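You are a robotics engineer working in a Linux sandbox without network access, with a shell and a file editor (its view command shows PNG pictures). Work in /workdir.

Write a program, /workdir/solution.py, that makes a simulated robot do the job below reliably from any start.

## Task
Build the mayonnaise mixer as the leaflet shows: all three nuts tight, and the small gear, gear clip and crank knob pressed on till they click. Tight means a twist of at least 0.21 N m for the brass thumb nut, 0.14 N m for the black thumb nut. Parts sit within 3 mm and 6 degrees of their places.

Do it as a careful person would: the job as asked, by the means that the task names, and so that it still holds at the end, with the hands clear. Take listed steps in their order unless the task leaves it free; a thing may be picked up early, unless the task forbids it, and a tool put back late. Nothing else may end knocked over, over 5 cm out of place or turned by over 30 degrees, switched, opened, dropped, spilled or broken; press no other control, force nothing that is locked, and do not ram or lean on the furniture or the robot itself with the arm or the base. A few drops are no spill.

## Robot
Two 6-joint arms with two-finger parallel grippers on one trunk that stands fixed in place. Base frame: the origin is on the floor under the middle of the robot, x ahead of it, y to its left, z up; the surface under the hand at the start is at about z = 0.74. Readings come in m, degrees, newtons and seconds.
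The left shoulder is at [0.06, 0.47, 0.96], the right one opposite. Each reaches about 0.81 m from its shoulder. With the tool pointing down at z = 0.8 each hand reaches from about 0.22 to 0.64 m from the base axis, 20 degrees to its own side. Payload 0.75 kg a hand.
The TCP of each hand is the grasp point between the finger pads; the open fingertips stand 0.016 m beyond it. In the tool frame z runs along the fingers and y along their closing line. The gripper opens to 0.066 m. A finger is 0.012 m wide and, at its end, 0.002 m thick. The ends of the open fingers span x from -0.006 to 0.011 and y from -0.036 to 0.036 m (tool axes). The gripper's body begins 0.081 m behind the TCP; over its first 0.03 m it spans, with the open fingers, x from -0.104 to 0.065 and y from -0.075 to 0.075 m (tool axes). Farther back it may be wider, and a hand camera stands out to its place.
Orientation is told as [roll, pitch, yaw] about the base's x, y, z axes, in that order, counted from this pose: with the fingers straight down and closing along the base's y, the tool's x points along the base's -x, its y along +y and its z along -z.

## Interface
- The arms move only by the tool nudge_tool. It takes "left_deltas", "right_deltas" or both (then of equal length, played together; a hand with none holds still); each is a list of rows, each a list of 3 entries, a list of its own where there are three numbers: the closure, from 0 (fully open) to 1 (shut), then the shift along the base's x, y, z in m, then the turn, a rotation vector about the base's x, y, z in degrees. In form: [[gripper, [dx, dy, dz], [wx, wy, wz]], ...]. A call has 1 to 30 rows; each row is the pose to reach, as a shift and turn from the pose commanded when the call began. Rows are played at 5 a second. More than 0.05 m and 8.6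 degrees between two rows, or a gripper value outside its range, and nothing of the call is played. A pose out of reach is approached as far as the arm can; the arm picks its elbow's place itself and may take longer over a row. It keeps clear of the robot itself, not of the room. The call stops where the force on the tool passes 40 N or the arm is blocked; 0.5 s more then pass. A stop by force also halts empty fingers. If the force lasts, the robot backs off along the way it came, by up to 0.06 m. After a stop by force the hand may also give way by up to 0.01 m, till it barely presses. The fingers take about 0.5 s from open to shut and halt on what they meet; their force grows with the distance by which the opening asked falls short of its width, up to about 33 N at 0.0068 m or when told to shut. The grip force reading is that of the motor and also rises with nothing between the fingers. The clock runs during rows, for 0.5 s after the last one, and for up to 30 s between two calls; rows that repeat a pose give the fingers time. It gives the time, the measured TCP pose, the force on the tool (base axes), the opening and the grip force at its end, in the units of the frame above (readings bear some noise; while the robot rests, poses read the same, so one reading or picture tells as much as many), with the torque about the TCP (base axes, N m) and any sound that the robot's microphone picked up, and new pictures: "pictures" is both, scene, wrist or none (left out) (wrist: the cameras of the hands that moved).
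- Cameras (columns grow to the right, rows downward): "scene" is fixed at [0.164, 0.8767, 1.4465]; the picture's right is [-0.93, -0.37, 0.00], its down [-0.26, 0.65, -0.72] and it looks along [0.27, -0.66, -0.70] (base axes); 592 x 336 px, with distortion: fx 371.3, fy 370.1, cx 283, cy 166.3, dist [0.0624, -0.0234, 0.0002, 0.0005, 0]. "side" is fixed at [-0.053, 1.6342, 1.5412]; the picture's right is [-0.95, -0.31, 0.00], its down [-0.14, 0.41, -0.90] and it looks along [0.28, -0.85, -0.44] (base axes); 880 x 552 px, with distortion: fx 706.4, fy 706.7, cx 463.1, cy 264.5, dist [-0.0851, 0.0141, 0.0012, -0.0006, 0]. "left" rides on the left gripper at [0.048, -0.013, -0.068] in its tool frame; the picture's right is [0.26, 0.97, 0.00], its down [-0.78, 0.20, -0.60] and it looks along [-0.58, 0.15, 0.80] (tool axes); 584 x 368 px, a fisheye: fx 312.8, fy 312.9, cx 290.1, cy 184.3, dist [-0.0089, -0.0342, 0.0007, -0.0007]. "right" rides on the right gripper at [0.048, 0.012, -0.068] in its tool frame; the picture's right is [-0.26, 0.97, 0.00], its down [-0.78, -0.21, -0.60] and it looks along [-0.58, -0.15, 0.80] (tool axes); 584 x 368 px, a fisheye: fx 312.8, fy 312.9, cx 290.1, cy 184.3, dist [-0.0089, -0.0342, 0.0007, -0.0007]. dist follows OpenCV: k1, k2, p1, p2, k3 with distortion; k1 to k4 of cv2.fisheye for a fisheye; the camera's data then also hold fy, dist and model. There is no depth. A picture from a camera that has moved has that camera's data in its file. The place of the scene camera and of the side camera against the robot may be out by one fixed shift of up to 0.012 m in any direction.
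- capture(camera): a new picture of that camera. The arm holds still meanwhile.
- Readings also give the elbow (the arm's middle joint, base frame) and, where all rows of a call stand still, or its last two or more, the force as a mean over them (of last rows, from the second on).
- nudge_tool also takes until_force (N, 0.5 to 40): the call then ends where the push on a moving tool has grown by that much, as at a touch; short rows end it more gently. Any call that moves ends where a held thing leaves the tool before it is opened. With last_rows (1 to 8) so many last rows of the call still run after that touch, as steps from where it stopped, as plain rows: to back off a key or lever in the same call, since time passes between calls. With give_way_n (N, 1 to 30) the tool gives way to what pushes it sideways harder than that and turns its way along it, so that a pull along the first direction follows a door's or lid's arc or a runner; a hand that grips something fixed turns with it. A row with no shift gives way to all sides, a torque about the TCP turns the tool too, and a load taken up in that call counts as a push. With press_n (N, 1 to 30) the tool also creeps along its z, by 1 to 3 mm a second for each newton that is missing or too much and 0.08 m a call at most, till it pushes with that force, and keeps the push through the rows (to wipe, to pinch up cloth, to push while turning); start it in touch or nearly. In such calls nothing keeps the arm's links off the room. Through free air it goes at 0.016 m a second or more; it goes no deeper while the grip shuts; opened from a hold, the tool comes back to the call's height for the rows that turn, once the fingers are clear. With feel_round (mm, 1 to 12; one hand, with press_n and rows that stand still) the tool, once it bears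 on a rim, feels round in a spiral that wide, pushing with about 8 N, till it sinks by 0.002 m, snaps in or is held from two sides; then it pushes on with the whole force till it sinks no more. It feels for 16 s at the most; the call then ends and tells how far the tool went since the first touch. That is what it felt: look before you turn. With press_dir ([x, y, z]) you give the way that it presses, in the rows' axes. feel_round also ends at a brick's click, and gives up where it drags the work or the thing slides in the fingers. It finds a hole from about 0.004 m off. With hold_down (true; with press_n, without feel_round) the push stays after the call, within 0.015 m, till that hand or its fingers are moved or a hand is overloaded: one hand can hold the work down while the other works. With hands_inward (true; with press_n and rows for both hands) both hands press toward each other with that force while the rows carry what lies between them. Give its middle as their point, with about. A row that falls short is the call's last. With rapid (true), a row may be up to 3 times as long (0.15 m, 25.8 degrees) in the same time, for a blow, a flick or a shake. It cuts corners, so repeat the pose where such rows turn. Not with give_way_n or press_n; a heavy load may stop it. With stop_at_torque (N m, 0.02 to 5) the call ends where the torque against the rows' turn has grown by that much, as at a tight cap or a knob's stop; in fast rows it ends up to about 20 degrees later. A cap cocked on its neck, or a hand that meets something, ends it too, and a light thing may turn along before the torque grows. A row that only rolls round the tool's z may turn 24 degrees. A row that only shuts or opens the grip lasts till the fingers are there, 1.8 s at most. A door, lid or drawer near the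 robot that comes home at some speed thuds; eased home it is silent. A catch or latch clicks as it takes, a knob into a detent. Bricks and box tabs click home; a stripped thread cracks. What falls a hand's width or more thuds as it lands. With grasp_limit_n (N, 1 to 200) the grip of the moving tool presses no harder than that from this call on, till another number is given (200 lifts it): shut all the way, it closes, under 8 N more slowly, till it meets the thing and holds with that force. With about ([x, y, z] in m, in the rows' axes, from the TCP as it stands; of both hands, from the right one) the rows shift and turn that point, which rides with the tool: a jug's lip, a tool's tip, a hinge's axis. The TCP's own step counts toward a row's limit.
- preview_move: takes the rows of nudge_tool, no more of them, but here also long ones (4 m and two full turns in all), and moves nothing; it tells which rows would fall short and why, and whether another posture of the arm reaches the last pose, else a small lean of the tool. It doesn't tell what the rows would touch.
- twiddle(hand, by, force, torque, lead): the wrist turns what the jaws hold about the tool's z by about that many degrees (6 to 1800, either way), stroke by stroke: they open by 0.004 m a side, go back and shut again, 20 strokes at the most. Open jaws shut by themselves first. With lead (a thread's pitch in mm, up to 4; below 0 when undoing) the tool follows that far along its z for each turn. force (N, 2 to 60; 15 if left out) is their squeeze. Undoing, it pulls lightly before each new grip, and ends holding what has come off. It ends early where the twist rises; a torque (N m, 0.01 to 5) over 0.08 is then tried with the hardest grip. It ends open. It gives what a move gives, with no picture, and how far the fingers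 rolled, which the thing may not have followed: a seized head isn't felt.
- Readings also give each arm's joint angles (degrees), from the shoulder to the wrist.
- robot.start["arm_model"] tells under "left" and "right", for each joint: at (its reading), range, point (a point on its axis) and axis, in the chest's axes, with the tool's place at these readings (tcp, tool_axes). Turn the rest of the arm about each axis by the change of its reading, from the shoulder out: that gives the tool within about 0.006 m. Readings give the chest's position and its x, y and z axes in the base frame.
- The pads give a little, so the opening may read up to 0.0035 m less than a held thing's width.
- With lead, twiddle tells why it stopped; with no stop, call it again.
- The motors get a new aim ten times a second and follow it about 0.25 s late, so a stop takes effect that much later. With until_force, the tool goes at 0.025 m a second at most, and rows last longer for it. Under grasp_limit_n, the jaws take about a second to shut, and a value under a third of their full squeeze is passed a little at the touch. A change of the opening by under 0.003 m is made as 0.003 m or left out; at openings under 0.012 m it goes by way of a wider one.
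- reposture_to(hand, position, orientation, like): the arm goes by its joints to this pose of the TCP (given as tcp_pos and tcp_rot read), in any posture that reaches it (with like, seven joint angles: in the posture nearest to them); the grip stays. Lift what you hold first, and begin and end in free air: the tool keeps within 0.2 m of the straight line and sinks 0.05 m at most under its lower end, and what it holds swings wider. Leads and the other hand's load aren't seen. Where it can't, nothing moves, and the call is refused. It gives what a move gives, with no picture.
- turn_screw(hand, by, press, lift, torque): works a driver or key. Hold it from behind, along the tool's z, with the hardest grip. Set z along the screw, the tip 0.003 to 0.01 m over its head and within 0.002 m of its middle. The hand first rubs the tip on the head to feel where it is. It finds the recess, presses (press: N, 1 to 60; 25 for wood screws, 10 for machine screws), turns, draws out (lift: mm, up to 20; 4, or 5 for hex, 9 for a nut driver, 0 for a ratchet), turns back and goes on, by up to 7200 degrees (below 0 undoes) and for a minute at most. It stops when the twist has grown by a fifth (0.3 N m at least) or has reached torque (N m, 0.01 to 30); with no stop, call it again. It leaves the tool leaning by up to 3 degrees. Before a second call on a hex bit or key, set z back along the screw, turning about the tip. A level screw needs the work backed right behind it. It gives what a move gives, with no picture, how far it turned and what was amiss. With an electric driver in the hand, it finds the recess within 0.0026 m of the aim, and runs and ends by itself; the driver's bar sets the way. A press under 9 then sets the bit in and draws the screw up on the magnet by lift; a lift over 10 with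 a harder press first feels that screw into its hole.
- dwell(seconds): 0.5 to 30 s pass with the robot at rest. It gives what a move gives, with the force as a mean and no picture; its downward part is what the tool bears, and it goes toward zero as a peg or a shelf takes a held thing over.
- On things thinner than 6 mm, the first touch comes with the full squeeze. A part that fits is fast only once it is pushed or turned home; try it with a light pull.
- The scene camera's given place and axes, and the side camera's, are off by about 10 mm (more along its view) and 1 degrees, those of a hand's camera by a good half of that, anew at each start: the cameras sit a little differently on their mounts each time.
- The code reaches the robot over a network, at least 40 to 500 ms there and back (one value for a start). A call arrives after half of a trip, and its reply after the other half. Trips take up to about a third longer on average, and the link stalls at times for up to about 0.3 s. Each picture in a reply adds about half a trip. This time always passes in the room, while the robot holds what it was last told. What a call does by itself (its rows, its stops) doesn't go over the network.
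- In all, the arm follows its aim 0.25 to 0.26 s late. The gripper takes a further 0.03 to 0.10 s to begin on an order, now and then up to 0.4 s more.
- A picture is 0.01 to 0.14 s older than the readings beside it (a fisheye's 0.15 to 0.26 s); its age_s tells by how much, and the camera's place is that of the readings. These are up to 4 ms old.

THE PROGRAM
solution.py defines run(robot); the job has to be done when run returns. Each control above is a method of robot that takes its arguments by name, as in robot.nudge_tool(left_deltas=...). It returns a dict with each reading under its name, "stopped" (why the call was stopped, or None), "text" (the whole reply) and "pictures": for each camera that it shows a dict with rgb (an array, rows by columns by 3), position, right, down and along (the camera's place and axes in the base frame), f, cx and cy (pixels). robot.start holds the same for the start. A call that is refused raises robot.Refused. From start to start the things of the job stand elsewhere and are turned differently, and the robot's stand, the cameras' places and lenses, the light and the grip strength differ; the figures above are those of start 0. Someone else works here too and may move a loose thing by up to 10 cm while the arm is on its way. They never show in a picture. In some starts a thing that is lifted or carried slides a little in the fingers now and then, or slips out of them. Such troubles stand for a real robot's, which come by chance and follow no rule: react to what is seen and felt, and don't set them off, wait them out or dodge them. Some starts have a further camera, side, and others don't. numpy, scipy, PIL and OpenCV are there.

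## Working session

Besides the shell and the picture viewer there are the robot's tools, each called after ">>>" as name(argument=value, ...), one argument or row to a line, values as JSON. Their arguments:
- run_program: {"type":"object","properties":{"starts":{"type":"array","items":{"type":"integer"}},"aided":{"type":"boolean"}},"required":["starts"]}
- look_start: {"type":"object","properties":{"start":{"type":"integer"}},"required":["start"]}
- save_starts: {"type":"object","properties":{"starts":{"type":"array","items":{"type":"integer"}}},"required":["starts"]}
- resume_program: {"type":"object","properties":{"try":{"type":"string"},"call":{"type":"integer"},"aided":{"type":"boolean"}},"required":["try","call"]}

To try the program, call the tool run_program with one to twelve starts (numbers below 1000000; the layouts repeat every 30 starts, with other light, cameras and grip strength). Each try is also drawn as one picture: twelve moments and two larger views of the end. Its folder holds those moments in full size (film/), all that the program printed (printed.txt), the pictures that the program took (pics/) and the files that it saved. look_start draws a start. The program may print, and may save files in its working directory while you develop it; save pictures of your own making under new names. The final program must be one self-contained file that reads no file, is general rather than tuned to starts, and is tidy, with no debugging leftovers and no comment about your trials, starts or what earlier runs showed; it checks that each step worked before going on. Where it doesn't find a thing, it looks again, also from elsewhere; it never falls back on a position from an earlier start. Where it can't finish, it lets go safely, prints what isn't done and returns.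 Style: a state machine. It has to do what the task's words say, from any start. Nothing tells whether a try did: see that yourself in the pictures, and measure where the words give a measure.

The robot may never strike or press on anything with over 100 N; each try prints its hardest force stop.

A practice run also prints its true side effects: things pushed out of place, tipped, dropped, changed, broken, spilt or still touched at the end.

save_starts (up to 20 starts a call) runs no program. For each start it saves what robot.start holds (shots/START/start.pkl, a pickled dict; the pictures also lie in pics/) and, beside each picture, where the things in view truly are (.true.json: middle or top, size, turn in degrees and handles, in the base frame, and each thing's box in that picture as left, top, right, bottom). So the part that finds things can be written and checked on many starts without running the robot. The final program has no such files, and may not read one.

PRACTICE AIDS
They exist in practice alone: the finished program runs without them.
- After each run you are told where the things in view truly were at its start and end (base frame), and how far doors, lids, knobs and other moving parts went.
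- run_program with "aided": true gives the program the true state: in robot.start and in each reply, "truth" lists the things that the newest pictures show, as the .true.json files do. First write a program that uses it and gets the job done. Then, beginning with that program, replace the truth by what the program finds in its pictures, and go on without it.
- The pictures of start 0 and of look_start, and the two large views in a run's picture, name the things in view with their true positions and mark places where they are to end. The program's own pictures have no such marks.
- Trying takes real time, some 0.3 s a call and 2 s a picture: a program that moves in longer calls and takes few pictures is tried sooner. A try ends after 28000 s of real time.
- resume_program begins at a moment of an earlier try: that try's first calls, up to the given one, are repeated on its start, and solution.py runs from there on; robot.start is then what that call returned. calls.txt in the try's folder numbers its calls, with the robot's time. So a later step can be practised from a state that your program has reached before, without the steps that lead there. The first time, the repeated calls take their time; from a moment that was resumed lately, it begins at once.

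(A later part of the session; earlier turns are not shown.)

```bash
cd /workdir; sed -n 1,330p src/80_assembly.py
```

```text
# ----------------------------------------------------------------------------
# The job, as a state machine: each state is a method that gives the next one.
# ----------------------------------------------------------------------------
PITCH, THREAD = 1.25, 7.5    # of the nuts: how far they sink in a turn, and in all
FREE_TURN = 2070    # the degrees that a nut turns before it comes near its seat
TIGHT = {'brass nut': 0.21, 'black nut': 0.14}    # N m
SEARCH_ORDER = (('deck', 'large gear', 'collar', 'middle gear'), ('lemon dripper', 'oil dripper', 'knob', 'brass nut'),
                ('jar',), ('beater',), ('small gear', 'black nut', 'needle', 'clip'))
MOST_SETBACKS = 14    # for one thing
EASY_REACH, HARD_REACH = 648.0, 705.0    # from a shoulder, as seen from above
MOST_PULL = 38.0    # how far the base may be drawn from where it stood


@dataclass(eq=False)
class Thing:
    """One of the kit's parts, and its step in the leaflet."""
    part: Part
    parent: object    # the thing that it sits on
    seat: np.ndarray    # its pose on that thing
    depth: float    # how far it slides on or in
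    rise: float    # how far over its seat it is clear of everything
    joint: str
    pose: np.ndarray = None    # None while it is in a hand or hasn't been found
    placed: bool = False
    fast: bool = False
    done: bool = False
    turned: float = 0.0
    stops: float = 0.0    # how often the twist has ended a stroke
    fell: bool = False
    setbacks: int = 0
    searches: int = 0
    tries: int = 0    # how often it was to be taken from where it is
    stopovers: int = 0
    doubts: int = 0    # how often it was found wanting in its place
    missed_at: tuple = ()    # the spots where it was looked for in vain

    @property
    def place(self):
        return self.parent.pose @ self.seat

    @property
    def middle(self):
        return apply(self.pose, self.part.middle)

    @property
    def tilts(self):
        return tuple(sorted({*self.part.tilts, *(self.part.tumbles if self.fell or len(self.missed_at) > 1 else ())}))


def kit():
    """The things in the order of the leaflet's steps."""
    def thing(name, parent, at, depth, joint='rest', rise=0):
        things.append(Thing(PARTS[name], parent, pose(at), depth, max(depth, rise) + 12, joint))
        return things[-1]
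    base = Thing(PARTS['base'], None, None, 0, 0, 'rest', np.eye(4), placed=True, fast=True, done=True)
    things = [base]
    jar = thing('jar', base, (0, 0, BASE_TOP), 5)
    thing('beater', jar, (0, 0, 5), 20.5)
    thing('collar', jar, (0, 0, 68), 7)
    deck = thing('deck', base, (0, 0, POST_TOP), 23)
    for at in POSTS[:2]:
        thing('brass nut', base, (*at, POST_TOP + 10), 11.1, 'screw')
    thing('small gear', deck, (0, 0, 10), 16, 'press')
    thing('middle gear', deck, (33.1, 0, 10), 18)
    thing('clip', deck, (33.1, 0, 20), 8, 'press')
    crank = thing('large gear', deck, (93.8, 0, 10), 32)
    thing('black nut', deck, (93.8, 0, 32), 10, 'screw')
    thing('knob', crank, (*CRANK_PIN, 10), 12.5, 'press')
    cups = [thing(name, deck, (-28, y, -1.3), 11.1) for name, y in (('oil dripper', 24), ('lemon dripper', -24))]
    for cup in cups:
        thing('needle', cup, (0, 0, 10), 14, rise=40)
    return things


def thread_height(nut):
    return nut.place[2, 3] + max(THREAD - PITCH * nut.turned / 360, 0)


class Scene:
    """What is known of the table, and the looking that keeps it known."""

    def __init__(self, robot):
        origin = find_mixer(robot)
        self.hands = [Hand(robot, name, origin) for name in SIDE]
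        self.hand = self.hands[1]
        self.things = kit()
        self.base, self.deck = self.named('base'), self.named('deck')
        self.clutter = upright(ROOM_FOR_PARTS, ROOM_FOR_LEAFLET)
        self.home = self.base.middle    # where the base stood at first
        self.slid = np.zeros(3)    # how far it has been drawn since the tray was last seen
        self.mixer_lost = False

    def named(self, name):
        return next(thing for thing in self.things if thing.part.name == name)

    def missing(self):
        return [thing for thing in self.things if thing.pose is None]

    def shapes(self, *but):
        return [(thing.part.shape, thing.pose) for thing in self.things if thing.pose is not None and thing not in but]

    def hiders(self, *but):
        return upright(*STANDS) + self.shapes(*but)

    def obstacles(self, *but):
        robot = pose(np.mean([hand.errors[:3] - hand.shoulder for hand in self.hands], 0))
        return upright(*SURFACES) + [(ROBOT_PLATE, robot)] + self.clutter + self.hiders(*but)

    def neighbours(self, thing, within):
        """The loose things next to one, the nearest first."""
        gaps = {other: distances(apply(other.pose, other.part.shape.skin), [(thing.part.shape, thing.pose)], within).min()
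                for other in self.things if other is not thing and other.pose is not None and not other.placed}
        return sorted((other for other in gaps if gaps[other] < within), key=gaps.get)

    def use(self, hand):
        """Makes room for that hand."""
        if self.hand is not hand:
            park(self.hand, self.obstacles())
        self.hand = hand

    def look_at(self, at, distance, count=1, steepness=0.85, but=None):
        """Pictures of a spot from several sides, as near to that distance as a hand can get."""
        obstacles, hiders = self.obstacles(), self.hiders(but)
        for further in (0, 45, 105, 180):
            for hand in sorted(self.hands, key=lambda hand: norm(hand.errors[:2] - at[:2]) - 120 * (hand is self.hand)):
                q, sides = lookouts(hand, at, distance + further, obstacles)
                if len(q) < 20:
                    continue
                self.use(hand)
                hidden = np.any([shape.hides(apply(inv(T), at + 200 * sides), apply(inv(T), at)) for shape, T in hiders], 0)
                views, cost = [], 5 * np.abs(sides[:, 2] - steepness) + 4 * hidden
                for _ in range(count):
                    choice = np.argmin(cost + 0.3 * effort(hand, q))
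                    views.append(look_from(hand, q[choice], obstacles))
                    cost += 3 * np.maximum(0, 1 - angle(sides, sides[choice]) / 45)
                return views
        return []

    def look_over(self, xs, ys, distance, steepness):
        """Pictures of the table at a grid of spots, from well above what may lie there."""
        known, self.clutter = self.clutter, self.clutter + upright(ROOM_FOR_PARTS)
        try:
            return [view for k, y in enumerate(ys[::-SIDE[self.hand.name]]) for x in xs[::(-1) ** k]
                    for view in self.look_at(np.array([x, y, 0]), distance, steepness=steepness)]
        finally:
            self.clutter = known

    def find(self, charts, things, taken=()):
        """Gives each of the things the best fit in the charts that no other thing has a better claim to, and that
        is clear of the shapes that are taken. A weak fit has to wait for a second search, among fewer spots."""
        for names, least in product(SEARCH_ORDER, (0.4, 0.2)):
            wanted, claims = [thing for thing in things if thing.part.name in names and thing.pose is None], []
            for part, thing in {thing.part: thing for thing in wanted}.items():
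                count = sum(other.part is part for other in wanted) + len(thing.missed_at)
                for fit in (fit for chart in charts for fit in search_chart(chart, part, count, self.hiders() + self.clutter, thing.tilts)):
                    doubts = sum(norm(apply(fit.pose, part.middle) - at) < 25 for at in thing.missed_at)
                    doubts += 2 * overlaps(part, fit.pose, self.clutter) + 0.5 * (off_tray(apply(fit.pose, part.middle)) > 70)
                    claims.append((fit.score * 0.7 ** doubts, part, rested(part, fit.pose, self.shapes())))
            for score, part, T in sorted(claims, key=lambda claim: -claim[0]):
                thing = next((thing for thing in wanted if thing.part is part and thing.pose is None), None)
                note('claim', part.name, score, apply(T, part.middle), bool(thing)) if score > least and not overlaps(part, T, [*taken, *self.shapes()]) else 0
                if thing and score > least and not overlaps(part, T, [*taken, *self.shapes()]):
                    thing.pose = T

    def search(self, things, around=None):
        """Looks for the things round a spot, or over the whole table."""
        if around is None:
            views = self.look_over((-125, 0, 140), np.linspace(-520, 580, 9), 250, (0.95, 0.85, 0.75)[things[0].searches % 3])
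            low, high = (-215, -680), (340, 760)
        else:
            x, y, _ = around
            views = self.look_over((x - 55, x + 55), (y - 60, y + 60), 230, 1.0)
            low, high = (max(x - 170, -215), y - 170), (x + 170, y + 170)
        charts = [Chart(views, low, high, self.shapes(), height=height) for height in (9, 58)]
        if things[0].fell and self.deck.placed:
            charts.append(Chart(views, (-130, -160), (150, 160), self.shapes(), DECK_TOP))
        self.find(charts, things, [(cup.part.shape, cup.place) for cup in self.things if 'dripper' in cup.part.name and self.deck.placed])

    def spot(self, thing, views, least=0.33):
        """Looks for a loose thing close to where it was last seen. False if it isn't there."""
        part, others = thing.part, self.hiders(thing)
        fit = best_fit(views, part, [(1.0, thing.pose)] + search_near(views, part, thing.middle, 14, others, thing.tilts), others)
        note('spot', part.name, fit.score, fit.count, apply(fit.pose, part.middle) - thing.middle, angle(fit.pose[:3, 2], Z), above_ground(part, fit.pose, others))
        if fit.score > least:
            thing.pose = rested(part, fit.pose, others)
        return fit.score > least

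    def move_mixer(self, step):
        for thing in self.things:
            if thing.placed:
                thing.pose = step @ thing.pose

    def follow_mixer(self, views):
        """Allows for a slip of the base on the tray; the deck shows it best once it is on. False if it isn't seen."""
        root = self.deck if self.deck.done else self.base
        shape, others = root.part.shape, self.hiders(root)

        def best(starts, reach):
            fits = [fit_shape(views, shape, T, [4, 4, 1.5, 0.2, 0.2, 1.5], reach, others) for T in starts]
            return max(fits, key=lambda fit: fit.score)
        fit = max(best([root.pose], 8), best([root.pose], 18), key=lambda fit: fit.score)
        if fit.score < 0.65:
            x, y, way = grid((-10, 0, 10), (-10, 0, 10), np.arange(-15, 16, 5))
            fit = best([fit.pose, best(root.pose @ shift(x, y) @ spin(2, way), 14).pose], 8)
        note('mixer', fit.score, fit.count, twist(fit.pose, root.pose), 'base', self.base.pose[:2, 3], heading(self.base.pose[:3, 0]))
        if fit.score < 0.5 or fit.count < 300:
            return False
        step = levelled(fit.pose) @ inv(levelled(root.pose))
        if np.linalg.norm(apply(step, BASE.skin) - BASE.skin, axis=1).max() > 1.8:
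            self.move_mixer(step)
        for view in views:
            view.pose = root.pose @ inv(fit.pose) @ view.pose
        return True

    def follow_tray(self, views):
        """Allows for the tray having slid along with the base. False if it isn't seen."""
        fits = [fit_shape(views, TRAY, pose(share * self.slid), [8, 8, 1.5, 0.2, 0.2, 2], 14, self.shapes()) for share in np.linspace(0, 1, 5)]
        fit = max(fits, key=lambda fit: fit.score)
        note('tray', fit.score, fit.count, twist(fit.pose, np.eye(4)), self.slid)
        if fit.score > 0.4:
            self.move_tray(levelled(fit.pose))
        return fit.score > 0.4

    def move_tray(self, step):
        """As places are told from the tray, it is all else that shifts."""
        back = inv(step)
        for hand in self.hands:
            hand.errors[:4] = *apply(back, hand.errors[:3]), hand.errors[3] + heading(back[:3, 0])
        for thing in self.things:
            if thing.pose is not None and (thing.placed or off_tray(thing.middle) > 0):
                thing.pose = back @ thing.pose
        self.clutter, self.home, self.slid = [(shape, back @ T) for shape, T in self.clutter], apply(back, self.home), np.zeros(3)

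    def follow_crank(self, views):
        """Sees where the crank's pin is, as the large gear is free to turn."""
        gear = self.named('large gear')
        others = self.hiders(gear)
        fit = turned_to_pin(views, gear.part, refit(views, gear.part, gear.pose, others).pose, others)
        note('crank', fit.score, heading(fit.pose[:3, 0]), heading(gear.pose[:3, 0]))
        if fit.score > 0.4:
            gear.pose = gear.pose @ spin(2, heading(fit.pose[:3, 0]) - heading(gear.pose[:3, 0]))

    def takes(self, thing, obstacles):
        return holds(self.hands, thing.part, thing.pose @ thing.part.spins, LIFT, obstacles, 0.5)

    def can_take(self, thing, obstacles):
        return min(hold.cost for hold in self.takes(thing, obstacles)) < 12

    def pull_steps(self):
        """The shifts of the base that there is room for, beginning with none. The tray goes along for half the way at least."""
        loose = np.vstack([apply(T, shape.skin) for shape, T in self.hiders(*(thing for thing in self.things if thing.placed))])
        steps = spin(2, np.arange(90, 271, 5))[:, None, :3, 0] * np.arange(4, 2 * MOST_PULL, 2)[:, None]
        gap = min(distances(loose, base_among(self.shapes()), 10).min() - 1, 9)
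        room = np.array([[distances(loose - step / 2, base_among(self.shapes()), 10).min() > gap for step in row] for row in steps])
        near_home = np.linalg.norm(steps + self.base.middle - self.home, axis=2) < MOST_PULL
        return np.vstack([np.zeros(3), steps[np.cumprod(room, 1).astype(bool) & near_home]])

    def pull_for_crank(self):
        """The shift of the base that brings the crank's axle into easy reach. None if there is no need, or little to gain."""
        steps = self.pull_steps()
        axle = apply(self.base.pose, (*POSTS[2], 0)) + steps
        far = np.min([np.linalg.norm(axle[:, :2] - hand.errors[:2], axis=1) for hand in self.hands], 0)
        cost = np.maximum(far, EASY_REACH) + 0.2 * np.linalg.norm(steps, axis=1)
        return steps[cost.argmin()] if cost[0] > max(cost.min() + 10, HARD_REACH) else None

    def pull_from(self, thing):
        """The shift of the base that leaves most room round a thing beside the tray. None if that is of no use."""
        steps = self.pull_steps()
        posts = apply(self.base.pose, [(*at, 0) for at in POSTS]) + steps[:, None]
        room = np.linalg.norm((posts - thing.middle)[..., :2], axis=2).min(1)
        return steps[room.argmax()] if off_tray(thing.middle) > 0 and room[0] < min(room.max() - 10, 120) else None


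class Assembly:
    def __init__(self, robot):
        self.robot = robot
        self.scene = Scene(robot)
        self.step = self.scene.things[0]    # the thing whose turn it is
        self.thing = self.grip = self.taken = self.goal = None    # the thing in work, and how it is taken and put
        self.stopover = False
        self.clicks = self.pulls = 0
        self.pull = None    # the shift that the base is to make
        self.stroke = 0, 0    # on a nut: where it begins, and its length

    @property
    def hand(self):
        return self.scene.hand

    def run(self, state):
        while state:
            note('STATE', state.__name__, self.step.part.name)
            checkpoint((self, state.__name__), state.__name__)
            try:
                state = state()
            except (Trouble, self.robot.Refused) as trouble:
                print(f'Setback: {trouble}.')
                note('SETBACK', trouble)
                self.step.setbacks += 1
                over = self.step.setbacks - MOST_SETBACKS
                state = self.recover if over < 0 else self.give_up if over < 3 else None

    # Getting to know the arms and the table

    def get_ready(self):
        for hand in self.scene.hands:
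            self.scene.use(hand)
            calibrate(hand, self.scene.obstacles())
        return self.survey

    def survey(self):
        scene = self.scene
        views = scene.look_over((-115, 105), np.linspace(-480, 540, 9), 260, 1.0)
        for hand in scene.hands:
            hand.cast[:] = colour_cast([view for view in views if view.hand is hand])
        charts, leaflet = [Chart(views, (-205, -580), (300, 720), scene.shapes(), height=height) for height in (9, 58)], find_leaflet(views)
        scene.clutter = upright(ROOM_FOR_LEAFLET) if leaflet is None else [(LEAFLET.shape, leaflet)]
        scene.find(charts, [thing for thing in scene.things if thing.part.name in SEARCH_ORDER[0]])
        scene.clutter += charts[0].cloth(scene.hiders())
        scene.find(charts, scene.missing())
        if scene.missing():
            scene.search(scene.missing())
        for first, second in zip(scene.things, scene.things[1:]):
            if first.part is second.part and second.pose is not None and first.middle[1] < second.middle[1]:
                first.pose, second.pose = second.pose, first.pose
        return self.choose_part

    # Finding the next part

    def choose_part(self):
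        """The next part is that of the next step. Before the deck goes on, what it would shut in is moved."""
```

```bash
cd /workdir; sed -n 331,700p src/80_assembly.py
```

```text
        scene = self.scene
        waiting = [thing for thing in scene.things if not thing.done]
        if not waiting:
            return self.finish
        self.step = self.thing = step = waiting[0]
        if scene.mixer_lost:
            return self.find_base
        if self.wants_pull():
            return self.pull_base
        if step.placed:
            return self.check_part
        if step is scene.deck:
            mixer = [(BASE, scene.base.pose), (step.part.shape, step.place)]
            for thing in waiting[1:]:
                if thing.pose is not None and not thing.stopovers and distances(thing.middle[None], mixer[:1], 90)[0] < 80:
                    if not scene.can_take(thing, upright(*SURFACES) + mixer):
                        return self.set_aside(thing)
        return self.search_part if step.pose is None else self.look_at_part

    def set_aside(self, thing):
        self.thing = thing
        thing.stopovers += 1
        return self.look_at_part

    def look_at_part(self):
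        scene, thing = self.scene, self.thing
        misses, thing.tries = len(thing.missed_at), thing.tries + 1
        views = scene.look_at(thing.middle, 125 + 0.43 * thing.part.size, 2, (0.75, 0.85, 0.95)[(misses + thing.tries) % 3], thing)
        if thing.tries > 4 or not views or not scene.spot(thing, views, max(0.33 - 0.02 * misses, 0.26)):
            thing.missed_at, thing.pose, thing.tries = thing.missed_at + (thing.middle,), None, 0
            raise Trouble(f'the {thing.part.name} is not where it was')
        for other in scene.neighbours(thing, 45):
            if other.part.size < 200:
                scene.spot(other, views)
        return self.plan_move

    def search_part(self):
        """Looks round the spot where the part was, and every other time over the whole table."""
        scene, thing = self.scene, self.thing
        thing.searches += 1
        scene.search([thing], thing.missed_at[-1] if thing.missed_at and thing.searches % 2 else None)
        if thing.pose is None:
            raise Trouble(f'the {thing.part.name} is not to be seen')
        return self.look_at_part

    # Shifting the base, where the hands lack reach or room

    def wants_pull(self, thing=None):
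        """Whether to draw the base away from that thing, or else to bring the crank's end within reach."""
        if self.pulls > 3 or not (thing or self.step.part.name in ('large gear', 'black nut')):
            return False
        self.pull = self.scene.pull_from(thing) if thing else self.scene.pull_for_crank()
        return self.pull is not None

    def pull_base(self):
        """Draws the base a little nearer by one of its posts."""
        scene, base, grips = self.scene, self.scene.base, self.scene.base.part.grips
        self.pulls += 1
        ends = (base.pose, scene.obstacles()), (pose(self.pull) @ base.pose, scene.obstacles(*(thing for thing in scene.things if thing.placed)))
        costs = np.array([sum(grip_costs(hand, grips, T[None], 0, obstacles, 0.5)[:, 0] for T, obstacles in ends) for hand in scene.hands])
        costs += [grip.cost + angle((grip.touch - base.part.middle) * (1, 1, 0), self.pull) / 25 for grip in grips]
        k, choice = np.unravel_index(costs.argmin(), costs.shape)
        hand, grip = scene.hands[k], grips[choice]
        note('pull', hand.name, self.pull, costs.min(), grip.touch, grip.lean, heading(grip.pose[:3, 2]))
        if np.isfinite(costs.min()):
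            self.thing, self.grip = base, grip
            scene.use(hand)
            seen = grasp(hand, base.part, grip, base.pose, scene.obstacles(), scene.hiders(base))
            scene.slid, scene.mixer_lost = drag(hand, apply(inv(hand.tool) @ seen, grip.touch), self.pull), True
            scene.move_mixer(pose(scene.slid))
            work_fingers(hand, grip.opening)
            back_off(hand)
        return self.choose_part

    def find_base(self):
        scene, steepness = self.scene, (0.9, 0.8, 0.97)[self.step.setbacks % 3]
        if scene.slid.any() and not scene.follow_tray(scene.look_over((-20,), SIDE[self.hand.name] * np.array([220, 380]), 280, steepness)):
            raise Trouble('the tray is not where it was')
        views = scene.look_at(apply(scene.base.pose, (20, 0, POST_TOP)), 220, 2, steepness, scene.deck)
        if not scene.follow_mixer(views):
            raise Trouble('the mixer is not where it was')
        note('BASE', truth_of(self, scene.deck), yaw_of(scene.deck))
        scene.mixer_lost = False
        return self.choose_part

    # Moving it

    def goals_of(self, thing):
        """The poses that the thing may have in its place, and what speaks against each. The crank's pin is to
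        point ahead as in the leaflet, unless that is too far for the hands."""
        if thing.part.name != 'large gear':
            return thing.place @ thing.part.spins, 0.0
        ways = np.arange(0, 360, 30)
        goals = thing.place @ spin(2, ways)
        far = np.min([np.linalg.norm(apply(goals, (*CRANK_PIN, 0))[:, :2] - hand.errors[:2], axis=1) for hand in self.scene.hands], 0)
        return goals, 7.0 * (ways > 0) + np.maximum(far - 735, 0) / 4

    def plan_move(self):
        """Takes the part straight to its place if one hand can do that well, else by way of the tray."""
        scene, thing, part = self.scene, self.thing, self.thing.part
        takes = scene.takes(thing, scene.obstacles())
        if not np.isfinite(min(hold.cost for hold in takes)):
            return self.make_room
        obstacles, direct = scene.obstacles(thing), np.inf
        if thing is self.step:
            goals, extra = self.goals_of(thing)
            gives = holds(scene.hands, part, goals, thing.rise, obstacles + [(part.shape, goals[0])], 1.0, extra)
            take, give = min(zip(takes, gives), key=lambda pair: pair[0].cost + pair[1].cost)
            direct, self.goal, self.stopover = take.cost + give.cost, give.pose, False
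            note('plan', take.hand.name, direct, 'least', min(hold.cost for hold in takes), min(hold.cost for hold in gives), 'lean', take.grip.lean, take.grip.touch, take.grip.opening)
        else:
            gives = [Hold(grip.cost, hand, grip, None) for hand in scene.hands for grip in part.grips]
            obstacles += [(Shape().tube(90, 0, 160), shift(*at[:2])) for at in (scene.base.middle, self.step.middle)]
        if direct > min(hold.cost for hold in takes) + min(hold.cost for hold in gives) + 3.5 + 3 * thing.stopovers:
            cost, first, rest = plan_stopover(part, takes, gives, scene.hiders(thing) + scene.clutter, obstacles)
            note('stopover', cost, first and (first.hand.name, first.grip.lean, rest[:3, 3].round(), angle(rest[:3, 2], Z).round()))
            if cost < direct + 2.5 - 3 * thing.stopovers:
                take, self.goal, self.stopover, direct = first, rest, True, cost
        if not np.isfinite(direct):
            raise Trouble(f'there is no way to move the {part.name}')
        scene.use(take.hand)
        self.grip, thing.pose = take.grip, take.pose
        return self.take_part

    def make_room(self):
        """Sets aside a neighbour that keeps the fingers from the part, or draws the base away from it."""
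        scene, thing = self.scene, self.thing
        near = [other for other in scene.neighbours(thing, 110) if other is not self.step and other.stopovers < 3]
        for group in [[other] for other in near] + [near[:2], near]:
            if group and scene.can_take(thing, scene.obstacles(*group)):
                for other in group:
                    if scene.can_take(other, scene.obstacles()):
                        return self.set_aside(other)
        if self.wants_pull(thing):
            thing.stopovers = 0
            return self.pull_base
        thing.tries += 1
        raise Trouble(f'there is no way to take the {thing.part.name}')

    def take_part(self):
        scene, thing, part, hand, grip = self.scene, self.thing, self.thing.part, self.hand, self.grip
        thing.pose = grasp(hand, part, grip, thing.pose, scene.obstacles(), scene.hiders(thing))
        hand.load = part.shape, squared(inv(hand.tool) @ thing.pose, grip)
        thing.pose, thing.missed_at, thing.searches, thing.tries = None, (), 0, 0
        go_straight(hand, shift(z=LIFT) @ hand.tool, 8, rest=2, pictures='wrist')
        measure_load(hand, part, grip)
        return self.put_down if self.stopover else self.carry_part

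    def bring_over(self, goal, rise, higher=12):
        """Carries the part to that height over a pose, and sees how it is held then."""
        hand = self.hand
        travel(hand, hand.joints_for(tool_for(hand, goal, rise + higher)), self.scene.obstacles())
        go_straight(hand, tool_for(hand, goal, rise), 8, rest=2, pictures='wrist')
        measure_load(hand, self.thing.part, self.grip)

    def put_down(self):
        hand, goal = self.hand, self.goal
        self.bring_over(goal, 20)
        hand.steer(tool_for(hand, goal, 5), hand.load[1][:3, 3])
        hand.steer(tool_for(hand, goal, -1), hand.load[1][:3, 3], 2.0, touching=True)
        if height_over(hand, goal) > 0.5:
            bear_down(hand, goal, 2.5)
        note('put down', twist(hand.tool @ hand.load[1], goal))
        self.thing.stopovers += self.thing is self.step
        self.let_go()
        return self.choose_part

    def carry_part(self):
        scene, thing, hand, grip = self.scene, self.thing, self.hand, self.grip
        goals = self.goal @ thing.part.spins
        cost = access(hand, goals @ inv(hand.load[1]), grip.opening, thing.rise, scene.obstacles())
        goal = goals[cost.argmin()]
        self.bring_over(goal, thing.rise, 45 if thing.part.name == 'collar' else 12)
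        shape, T = thing.parent.part.shape, thing.parent.pose
        fit = fit_shape([hand.view()], shape, T, [1, 1, 1, 0.3, 0.3, 0.3], 6, scene.hiders(thing.parent), pivot=apply(inv(T), goal[:3, 3]))
        note('parent', fit.score, fit.count, twist(fit.pose @ inv(T) @ goal, goal))
        self.goal = fit.pose @ inv(T) @ goal if fit.score > 0.35 else goal
        return self.fit_part

    # Fitting it

    def fit_part(self):
        thing, hand = self.thing, self.hand
        self.clicks = hand.clicks
        if not slide_on(hand, self.goal, thing.depth, THREAD + 1.4 if thing.joint == 'screw' else max(thing.depth - 3.3, 1.6)):
            raise Trouble(f'the {thing.part.name} does not go on')
        return {'rest': self.seat_part, 'press': self.press_part, 'screw': self.start_nut}[thing.joint]

    def let_go(self):
        hand = self.hand
        self.thing.pose, hand.load = hand.tool @ hand.load[1], None
        ease(hand)
        work_fingers(hand, self.grip.opening)
        back_off(hand)

    def seat_part(self):
        thing = self.thing
        push_home(self.hand, self.goal, 2.5)
        if height_over(self.hand, self.goal) > min(thing.depth / 2, 5.5):
            raise Trouble(f'the {thing.part.name} does not go home')
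        thing.placed = thing.fast = True
        self.let_go()
        return self.check_part

    def press_part(self):
        thing, hand = self.thing, self.hand
        push_home(hand, self.goal, 3.5)
        if height_over(hand, self.goal) > min(thing.depth / 2 + 0.5, 5.5):
            raise Trouble(f'the {thing.part.name} does not go home')
        thing.placed, thing.fast = True, press_down(hand, self.goal, np.arange(9, hand.squeeze, 4), self.clicks)
        self.let_go()
        thing.pose = self.goal
        return self.check_part

    def press_top(self):
        """Presses the part home with the fingertips, which takes no grip."""
        scene, thing = self.scene, self.thing
        top = thing.pose @ shift(z=thing.part.shape.skin[:, 2].max())
        tools, corners = pressing_tools(top)
        costs = np.array([access(hand, shift(z=3) @ tools, 3, 15, scene.obstacles()) + (angle(tools[:, :3, 2], -Z) / 35) ** 2 for hand in scene.hands])
        k, choice = np.unravel_index(costs.argmin(), costs.shape)
        if not np.isfinite(costs.min()):
            raise Trouble(f'there is no way to press the {thing.part.name}')
        hand, tool, corner = scene.hands[k], tools[choice], corners[choice]
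        scene.use(hand)
        hand.set_opening(3)
        view = look_from(hand, hand.joints_for(shift(z=18) @ tool), scene.obstacles())
        fit = refit([view], thing.part, thing.pose, scene.hiders(thing), 1.0, 0.3)
        note('top', hand.name, angle(tool[:3, 2], -Z), fit.score, twist(fit.pose, thing.pose))
        tool = pose(fit.pose[:3, 3] - thing.pose[:3, 3]) @ tool
        hand.steer(shift(z=4) @ tool, corner)
        hand.settle(shift(z=4) @ tool, corner)
        hand.steer(tool, corner, 2.0, touching=True)
        hand.load = Shape(), pose(corner)
        try:
            thing.fast = press_down(hand, tool @ pose(corner), (5, 12, 18, 24, 30, 35), hand.clicks)
        finally:
            hand.load = None
        go_straight(hand, shift(z=25) @ hand.tool, 8)
        if not thing.fast:
            self.doubt('did not click', thing.pose)
        return self.check_part

    def start_nut(self):
        """Turns the nut onto its thread as far as the hand can from where it is."""
        thing, hand, goal = self.thing, self.hand, self.goal
        centre, G = shift(z=height_over(hand, goal)) @ goal, inv(hand.load[1])
        _, begin, length = best_stroke(hand, centre, G, self.grip.width, self.scene.obstacles())
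        thing.placed, thing.stops, thing.turned = True, 0, float(np.clip(length - begin % 360, 0, 180))
        note('first stroke', begin, length, thing.turned, height_over(hand, goal))
        if thing.turned:
            sweep(hand, centre, G, 0, -thing.turned, PITCH * thing.turned / 360, touching=True, push=hand.pushing(-2 * Z, hand.load[1][:3, 3]))
        self.let_go()
        thing.pose = shift(z=THREAD - PITCH * thing.turned / 360) @ goal
        return self.check_part

    def reach_for_nut(self):
        """Brings the fingers round the nut in the way that gives the best strokes."""
        scene, thing, part = self.scene, self.thing, self.thing.part
        if self.wants_pull():
            return self.pull_base
        obstacles, centre = scene.obstacles(thing), thing.pose
        hand, grip, (_, begin, length) = max(
            ((hand, grip, best_stroke(hand, centre, grip.pose, grip.opening, obstacles))
             for hand in scene.hands for grip in part.grips if grip.opening > grip.width + 10 and abs(grip.lean) < 80),
            key=lambda way: way[2][0] - 0.6 * way[1].cost + 0.2 * (way[0] is self.hand))
        note('strokes', hand.name, grip.lean, length, hand.joints_for(centre @ spin(2, np.array([begin, begin - length / 2, begin - length])) @ grip.pose)[:, 2])
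        if length < 20:
            raise Trouble(f'there is no room to turn the {part.name}')
        scene.use(hand)
        hand.set_opening(grip.opening)
        view = look_from(hand, hand.joints_for(centre @ spin(2, begin) @ grip.pose @ shift(z=-STANDOFF)), scene.obstacles())
        fit = refit([view], part, centre, scene.hiders(thing), 1.0, 0.5)
        note('nut', fit.score, twist(fit.pose, centre))
        self.goal = pose((*(fit.pose if fit.score > 0.3 else centre)[:2, 3], thread_height(thing)), centre[:3, :3])
        self.grip, self.stroke = grip, (begin, length)
        go_straight(hand, self.goal @ spin(2, begin) @ grip.pose, 6)
        return self.turn_nut

    def turn_nut(self):
        """Makes one stroke. The nut is tight once the twist has ended several, or the fingers have long slid on it at
        their hardest grip. Near the seat the strokes are slow, since the hand swings back by what it overruns a stop,
        and the last motion is forward. If the nut draws the fingers aside, it is looked at anew."""
        thing, hand, grip, centre, (begin, length) = self.thing, self.hand, self.grip, self.goal, self.stroke
        tool = centre @ spin(2, begin) @ grip.pose
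        hand.settle(tool, (0, 0, 10), 2.0, 2, 3.0)
        work_fingers(hand, 0)
        if not holding(hand, grip):
            raise Trouble(f'the fingers missed the {thing.part.name}')
        centre[:2, 3] += 0.7 * tool[:2, 1] * apply(inv(tool) @ hand.tool, (0, 0, 10))[1]
        slow = thing.stops or thing.turned > FREE_TURN - 10
        stroke = min(length, 35 if slow else FREE_TURN - thing.turned)
        torque = TIGHT[thing.part.name] * (1.17 if thing.turned < FREE_TURN + 300 else 1.03) if slow else 0.16
        reply = sweep(hand, centre, grip.pose, begin, begin - stroke, PITCH * stroke / 360, 2.0 if slow else 7.8, touching=True, stop_at_torque=torque)
        turned = wrap(begin - stroke / 2 - heading((inv(centre) @ hand.tool @ inv(grip.pose))[:3, 0])) + stroke / 2
        thing.turned += turned
        if 'torque' in (reply['stopped'] or ''):
            thing.stops += 1 if slow else 0.5
        elif thing.turned < FREE_TURN:
            thing.stops = 0
        thing.fast = thing.stops + (turned < 15) + max(thing.turned - FREE_TURN, 0) / 330 >= 3
        centre[2, 3] = thing.pose[2, 3] = thread_height(thing)
        note('stroke', turned, thing.turned, thing.stops, twist(hand.tool, centre @ spin(2, begin - turned) @ grip.pose)[:3], centre[:2, 3] - thing.pose[:2, 3], reply[hand.name + '_torque'][2], hand.squeeze, str(reply['stopped'])[:16], reply.get('heard', ''), yaw_of(thing))
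        if thing.fast:
            sweep(hand, centre, grip.pose, begin - turned, begin - turned - 6, pace=2.0, touching=True)
            note('last bit', hand.reply[hand.name + '_torque'][2], hand.reply.get('heard', ''), yaw_of(thing))
        work_fingers(hand, grip.opening)
        if thing.fast or norm(centre[:2, 3] - thing.pose[:2, 3]) > 5:
            back_off(hand)
            return self.check_part
        sweep(hand, centre, grip.pose, begin - turned, begin, pace=16, rapid=True)
        return self.turn_nut

    # Checking it

    def check_part(self):
        """Sees that the part is in its place; a click has told that already. One that isn't fast is made fast."""
        scene, thing, part = self.scene, self.thing, self.thing.part
        views = scene.look_at(thing.middle, 150 + 0.3 * part.size, 2, (0.8, 0.9, 0.7)[thing.setbacks % 3], thing)
        if thing is not scene.deck:
            scene.follow_mixer(views)
        if scene.named('large gear').placed and not scene.named('knob').done:
            scene.follow_crank(views)
        fit = refit(views, part, thing.pose, scene.hiders(thing), 2.5, 3)
        off, tilt = fit.pose[:3, 3] - thing.place[:3, 3], angle(fit.pose[:3, 2], Z)
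        note('CHECK', part.name, fit.score, fit.count, off, tilt, truth_of(self, thing))
        loose = 1.5 if part.name == 'needle' else 1.0
        if thing.fast and thing.joint == 'press':
            off[:] = 0
        elif fit.score < 0.3 or norm(off[:2]) > 4.5 * loose or tilt > 6 * loose or off[2] > 3 + THREAD * (thing.joint == 'screw'):
            self.doubt('is not in its place', fit.pose if fit.score > 0.3 else None)
        elif thing.fast and off[2] > 3:
            thing.fast, thing.stops, thing.turned = False, 0, FREE_TURN - 360 * (off[2] - 2) / PITCH
            raise Trouble(f'the {part.name} is not down')
        thing.done = thing.fast
        off[2] *= not thing.fast
        thing.pose = thing.place if thing is scene.deck else pose(thing.place[:3, 3] + off) @ spin(2, heading(fit.pose[:3, 0]))
        return self.choose_part if thing.done else self.reach_for_nut if thing.joint == 'screw' else self.press_top

    def doubt(self, fault, seen):
        """A part that is found wanting twice is taken anew from where it is seen."""
        thing = self.thing
        thing.doubts += 1
        if thing.doubts % 2 == 0:
            thing.missed_at, thing.fell = (thing.middle,), True
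            thing.pose, thing.placed, thing.fast = seen, False, False
        raise Trouble(f'the {thing.part.name} {fault}')

    # Setbacks, and the end

    def recover(self):
        """Gets the hand clear, and goes on from how things are."""
        scene, thing, hand = self.scene, self.thing, self.hand
        if thing is None:
            return self.get_ready
        if hand.load and holding(hand, self.grip) and not thing.placed:
            ease(hand)
            back_off(hand)
            return self.put_down if self.stopover else self.carry_part
        if hand.load:
            thing.fell, thing.missed_at = True, (apply(hand.tool @ hand.load[1], thing.part.middle),)
        if hand.closure == 1:
            hand.load = None
            work_fingers(hand, self.grip.opening)
        if clearance(hand.tool[None], moving_points(hand), scene.obstacles())[0] < 15:
            back_off(hand)
        return self.choose_part

    def give_up(self):
        """Puts down what the hand holds."""
```

```bash
cd /workdir; cat src/65_finding.py
```

```text
# ----------------------------------------------------------------------------
# Finding the parts: their colours tell where to try, and their edges how they lie.
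# ----------------------------------------------------------------------------
CLOTH_TINT, TRAY_TINT = (0.42, -0.68), (0.22, -0.13)
DARK_PARTS = ('needle', 'clip', 'black nut')


def off_tray(at):
    return np.maximum(np.abs(at[..., 0] + 20) - 150, np.abs(at[..., 1]) - 400)


def base_among(others):
    return [pair for pair in others if pair[0] is BASE]


def on_base(at, others):
    """Which points are over the base, which is one of the (shape, pose) pairs."""
    return distances(at.reshape(-1, 3) * (1, 1, 0) + Z, base_among(others), 1.0).reshape(at.shape[:-1]) < 0


def ground_at(at, others=(), margin=0.0):
    """The height of the surface under a point."""
    return np.select([off_tray(at) > -margin, ~on_base(at, others), at[..., 2] < POST_TOP], [TABLE_TOP, 0.0, BASE_TOP], DECK_TOP)


def grounds(part, at, others):
    """The heights of the surfaces that the part may rest on about there. The deck has blocks under it."""
    return set(ground_at(at + 20 * np.array([X, Y, -X, -Y]), others)) | ({BLOCK_TOP} if part.name == 'deck' else set())


def above_ground(part, T, others):
    """How far the part is above what is under it. On the mixer it may rest at any height."""
    skin = apply(T, part.shape.skin)
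    if on_base(skin, others).any() and skin[:, 2].min() > BASE_TOP - 3:
        return 0.0
    height = (skin[:, 2] - ground_at(skin, margin=3.0)).min()
    return min(height, height - BLOCK_TOP * (part.name == 'deck'), key=abs)


def rested(part, T, others):
    """The pose set right where it is all but upright, or all but on its ground."""
    if angle(T[:3, 2], Z) < 4:
        T = swing(T[:3, 2], Z, apply(T, part.middle)) @ T
    height = above_ground(part, T, others)
    return shift(z=-height) @ T if -5 < height < 2 else T


def tint_of(colours, cast):
    logs = np.log(colours + 6.0)
    return logs[..., ::2] - logs[..., 1:2] - cast


def likeness(tints, tint):
    """From 0 to 1. A colour may be paler or deeper than told, but its hue has to fit. Grey may be bluish."""
    off, depth = tints - tint, norm(tint)
    if tint == GREY:
        off = off - 0.7 * np.minimum(off @ unit(TRAY_TINT), 0)[..., None] * unit(TRAY_TINT)
    along = off @ unit(tint)
    return np.exp(-0.5 * ((along / (0.055 + 0.3 * depth)) ** 2 + ((off ** 2).sum(-1) - along ** 2) / (0.055 + 0.07 * depth) ** 2))


def in_sight(view, points, others=()):
    ok = view.inside(view.project(points))
    ok[ok] = ~hidden_in(view, points[ok], others)
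    return ok


def stands_out(colours, white):
    """From 0 to 1: how much darker the colours are than the white round them."""
    return 1 - np.exp(-(np.maximum(np.log((white[..., 1] + 6) / (colours[..., 1] + 6)), 0) / 0.55) ** 2)


def colour_cast(views):
    """The tint that the white table has in these pictures."""
    spots = np.column_stack(grid(np.arange(-200, 160, 10), np.arange(-560, 560, 10), [TABLE_TOP]))
    spots = spots[off_tray(spots) > 15]
    colours = np.concatenate([view.sample(view.project(spots)[None])[0][in_sight(view, spots)] for view in views])
    return np.median(tint_of(colours, 0), 0)


class Chart:
    """What several pictures show at each spot at some height over the surfaces that are under a level."""
    STEP = 2.5

    def __init__(self, views, low, high, others, level=0.0, height=9.0):
        self.views, self.raised = views, height > 20
        self.spots = np.stack(np.meshgrid(*(np.arange(a, b, self.STEP) for a, b in zip(low, high)), [level], indexing='ij'), -1)[:, :, 0]
        self.spots[..., 2] = ground_at(self.spots, others) + height
        self.layers = []
        for view in views:
            way = view.pose[:3, 3] - self.spots
            weight = (250 * way[..., 2] / (way ** 2).sum(-1)) ** 4
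            seen = np.linalg.norm(way[..., :2], axis=-1) < 1.1 * way[..., 2]
            seen[seen] = in_sight(view, self.spots[seen], base_among(others))
            small = view.reduced(0.5)
            around = cv2.morphologyEx(small.smooth, cv2.MORPH_CLOSE, cv2.getStructuringElement(cv2.MORPH_ELLIPSE, (17, 17)))
            here, around = (small.sample(small.project(self.spots), image)[seen] for image in (small.smooth, around))
            on_tray = off_tray(self.spots - way * self.spots[..., 2:] / way[..., 2:])[seen] < -3
            self.layers.append((seen, weight[seen], tint_of(here, view.cast), np.maximum(stands_out(here, around), on_tray)))

    def share(self, tint):
        """For each spot, the share of the pictures that have that tint there. The bare table doesn't count as grey."""
        total, weights = np.zeros(self.spots.shape[:2]), np.full(self.spots.shape[:2], 0.03)
        for seen, weight, tints, not_table in self.layers:
            total[seen] += weight * likeness(tints, tint) * (not_table if tint == GREY else 1)
            weights[seen] += weight
        return total / weights

    def free(self, others, margin=4):
        """The spots that none of the (shape, pose) pairs covers."""
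        spots = self.spots.reshape(-1, 3)
        return np.all([distances(spots + up * Z, others, margin + 1) > margin for up in (-5, 7)], 0).reshape(self.spots.shape[:2])

    def blobs(self, part, count, others):
        """The spots that look most like the part's top. Shadows are grey too, so a grey spot has to stand out
        on all sides."""
        inner, outer = (np.linalg.norm((points - part.middle)[:, :2], axis=1) for points in (part.core, part.shape.skin))
        inner, outer = inner.min() - 3, outer.max()
        steps = np.arange(-int(outer / self.STEP) - 5, int(outer / self.STEP) + 6) * self.STEP
        offsets = np.stack(np.meshgrid(steps, steps), -1)
        out = np.abs(np.linalg.norm(offsets, axis=-1) - (inner + outer) / 2) - (outer - inner) / 2
        sectors = [(out > 4) & (out < 12) & (np.abs(wrap(heading(offsets) - way)) < 25) for way in range(0, 360, 30)]
        share = self.share(part.tint) * self.free(others)
        on, *beside = (cv2.filter2D(share, -1, area / area.sum()) for area in [out < 0] + sectors)
        heat = on - 0.8 * (np.max(beside, 0) if part.tint == GREY else np.mean(beside, 0))
        peaks = (heat == cv2.dilate(heat, np.ones((len(steps) * 2 // 3,) * 2))) & (heat > max(0.01, 0.15 * heat.max()))
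        return self.spots[peaks][np.argsort(-heat[peaks])[:count]]

    def outlines(self, part, count, others):
        """The spots where the outline of a part without a colour of its own matches best."""
        spots = self.spots[12::24, 12::24][self.free(others)[12::24, 12::24]]
        matches = [max(search_near(self.views, part, at, 32, others, (0,)), key=lambda match: match[0]) for at in spots]
        return [apply(T, part.middle) for _, T in sorted(matches, key=lambda match: -match[0])[:count]]

    def cloth(self, others):
        """The heap of cloth as a list of (shape, pose) pairs, empty if there is none."""
        cloth = (self.share(CLOTH_TINT) > 0.3) & self.free(others, 12)
        count, labels, stats, _ = cv2.connectedComponentsWithStats(cv2.morphologyEx(cloth.astype(np.uint8), cv2.MORPH_CLOSE, np.ones((5, 5))))
        if count < 2 or stats[1:, 4].max() * self.STEP ** 2 < 5000:
            return []
        spots = self.spots[labels == 1 + stats[1:, 4].argmax()]
        rim = spots[(spots @ spin(2, np.arange(0, 360, 20))[:, :3, 0].T).argmax(0)] - spots.mean(0)
        return upright(Shape().hull(spots.mean(0) + np.vstack([0.95 * rim - 9 * Z, 0.85 * rim + 15 * Z, 0.5 * rim + 55 * Z])))


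def attitudes(part, tilts, period):
    """The turns that the part may rest in, so close together that its outline moves by a few millimetres."""
    phases = np.arange(0, period, min(period / 3, 5)) if period else [0]
    return [spin(2, way) @ spin(1, tilt) @ spin(2, phase - way) for tilt in tilts for phase in phases
            for way in np.linspace(0, 360, max(1, int(np.sin(np.radians(tilt)) * part.size * 0.6)), endpoint=False)]


def best_views(views, at, size, others, count=2):
    """The pictures that show most of what is round a spot, and from nearest."""
    points = at + size * np.column_stack(grid(*[(-0.5, 0, 0.5)] * 2, (0, 0.3)))
    worth = [in_sight(view, points, others).mean() ** 2 / norm(view.pose[:3, 3] - at) ** 2 for view in views]
    return [views[k] for k in np.argsort(worth)[::-1][:count]]


def rough_poses(views, part, at, radius, turns, others):
    """For each turn of a part that rests near a spot: how well its outline matches at best, and its pose then."""
    grain = 3.0 if part.size > 200 else 0.85
    coarse = [view.reduced(min(1.0, norm(view.pose[:3, 3] - at) / view.focal[0] / grain)) for view in views]
    levels, others = grounds(part, at, others), in_the_way(views, part.shape, pose(at), others)
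    steps = np.linspace(-radius, radius, 2 * int(radius / grain / 1.2) + 1)
    spots = np.column_stack([*grid(at[0] + steps, at[1] + steps), np.zeros(len(steps) ** 2)])
    level = np.mean([apply(R, part.shape.edges[:, :3])[:, 2].mean() - apply(R, part.shape.skin)[:, 2].min() for R in turns[::5]])
    matches = []
    for ground in levels:
        spots[:, 2] = ground + level
        slides = [view.project(spots) - view.project(spots[len(spots) // 2]) for view in coarse]
        reaches = [int(np.abs(slide).max()) + 1 for slide in slides]
        cells = [tuple(np.round(slide + reach).astype(int).T[::-1]) for slide, reach in zip(slides, reaches)]
        for R in turns:
            lying = R @ pose(-part.middle)
            lying = shift(z=-level - apply(lying, part.shape.skin)[:, 2].min()) @ lying
            total, weight = np.zeros(len(spots)), 0.1
            for view, reach, cell in zip(coarse, reaches, cells):
                match, share = match_map(view, part.shape, pose(spots[len(spots) // 2]) @ lying, reach, others)
                total, weight = total + share * match[cell], weight + share
            matches.append((total.max() / weight, pose(spots[total.argmax()]) @ lying))
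    return matches


def refit(views, part, guess, others, off=2.0, tilt=3.0, reach=6.0):
    doubt = [off, off, off, tilt, tilt, tilt if part.period else 0.1]
    return fit_shape(views, part.shape, guess, doubt, reach, others, pivot=part.middle)


def colour_fits(views, part, T, others):
    """How much of the part at that pose has the part's colour. On the white table a dark part has to stand out."""
    points, middle, fits = apply(T, part.core), apply(T, part.middle), []
    for view in views:
        colours, around = (view.sample(view.project(p)[None])[0] for p in (points, middle + 22 * spin(2, np.arange(0, 360, 20))[:, :3, 0]))
        like = likeness(tint_of(colours, view.cast), part.tint)
        if part.name in DARK_PARTS and off_tray(middle) > 5:
            like *= stands_out(colours, np.percentile(around, 70, axis=0))
        fits += list(like[in_sight(view, points, others)])
    return float(np.mean(fits)) if fits else 0.0


def turned_to_pin(views, gear, T, others):
    """The large gear's fit, turned by whole teeth so that its pin is where the pictures show it: it has edges,
    and its top is not red."""
    around = in_the_way(views, gear.shape, T, others) + [(Shape().tube(11.8, 10, 22).tube(4, 22, 32), T)]

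    def evidence(T):
        top, total = apply(T, np.column_stack(grid(CRANK_PIN[0] + np.array([-1.5, 0, 1.5]), (-1.5, 0, 1.5), [22]))), 0.0
        for view in views:
            fit = fit_shape([view], PIN, T, [0.4] * 3 + [0.1] * 3, 2, around)
            red = np.clip(tint_of(view.sample(view.project(top)[None])[0], view.cast)[:, 0] - 0.2, 0, 0.5) * in_sight(view, top, around)
            total += (fit.score - 0.25) * fit.count / 90 - red.mean()
        return total
    poses = T @ spin(2, np.arange(0, 360, 11.25))
    return refit(views, gear, poses[np.argmax([evidence(pose) + 0.25 * (k == 0) for k, pose in enumerate(poses)])], others)


def grounded(views, part, fit, others):
    """A fit that has strayed from its ground counts less. It is also tried held to the ground, as pictures from
    straight above hardly tell the height."""
    fits, height = [fit], above_ground(part, fit.pose, others)
    if abs(height) > 3:
        T = shift(z=-height) @ fit.pose
        fits.append(fit_shape(views, part.shape, T, [3, 3, 0.1, 3, 3, 3], 6, others, pivot=part.middle, axes=T[:3, :3].T))
    for fit in fits:
        fit.score *= np.exp(-(max(abs(above_ground(part, fit.pose, others)) - 3, 0) / 10) ** 2)
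    return max(fits, key=lambda fit: fit.score)


def best_fit(views, part, matches, others, count=5):
    """Fits the best of the rough poses. Its score is then that of edges and colour together."""
    fits = []
    for _, T in sorted(matches, key=lambda match: -match[0])[:count]:
        near = best_views(views, apply(T, part.middle), 0.6 * part.size, others)
        fit = refit(near, part, T, others, 3.0, 7.0, 14.0 if part.size > 200 else 8.0)
        if part.name == 'large gear':
            fit = turned_to_pin(near, part, fit.pose, others)
        fit = grounded(near, part, fit, others)
        if part.tint:
            fit.score *= min(1.0, colour_fits(near, part, fit.pose, others) / 0.4)
        fits.append(fit)
    return max(fits, key=lambda fit: fit.score)


def search_near(views, part, at, radius, others, tilts):
    turns = attitudes(part, tilts, 11.25 if part.name == 'large gear' else part.period)
    return rough_poses(best_views(views, at, 0.6 * part.size, others), part, at, radius, turns, others)


def search_chart(chart, part, count, others, tilts):
    """The part's likely fits in the chart, best first. The search ends once so many of them are beyond doubt."""
    fits = []
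    if chart.raised:
        if part.name != 'needle':
            return fits
        tilts = (0,)
    things = [pair for pair in others if pair[0] not in STANDS]
    for at in chart.blobs(part, 8, things) if part.tint else chart.outlines(part, 5, things):
        matches = search_near(chart.views, part, at, min(8 + 0.2 * part.size, 45), others, tilts)
        if part.size > 140:
            matches = search_near(chart.views, part, apply(max(matches, key=lambda match: match[0])[1], part.middle), 10, others, tilts)
        fits = apart(fits + [best_fit(chart.views, part, matches, others)], part)
        if part.tint != GREY and sum(fit.score > 0.45 for fit in fits) >= count:
            break
    return fits


def apart(fits, part):
    """The fits from best to worst, without those that overlap a better one."""
    kept = []
    for fit in sorted(fits, key=lambda fit: -fit.score):
        if not overlaps(part, fit.pose, [(part.shape, other.pose) for other in kept]):
            kept.append(fit)
    return kept


def overlaps(part, T, others):
    return (distances(apply(T, part.core), others, 1.0) < -0.5).mean() > 0.15


def find_leaflet(views):
    """The leaflet's pose, or None if it isn't behind the tray."""
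    spots = np.column_stack(grid((195, 245, 295), np.arange(-300, 40, 50), [30]))
    matches = [match for at in spots for match in rough_poses(best_views(views, at, 100, ()), LEAFLET, at, 28, spin(2, np.arange(-20, 21, 4)), ())]
    fit = best_fit(views, LEAFLET, matches, ())
    note('leaflet', fit.score, fit.pose[:3, 3], heading(fit.pose[:3, 0]))
    return fit.pose if fit.score > 0.3 else None
```

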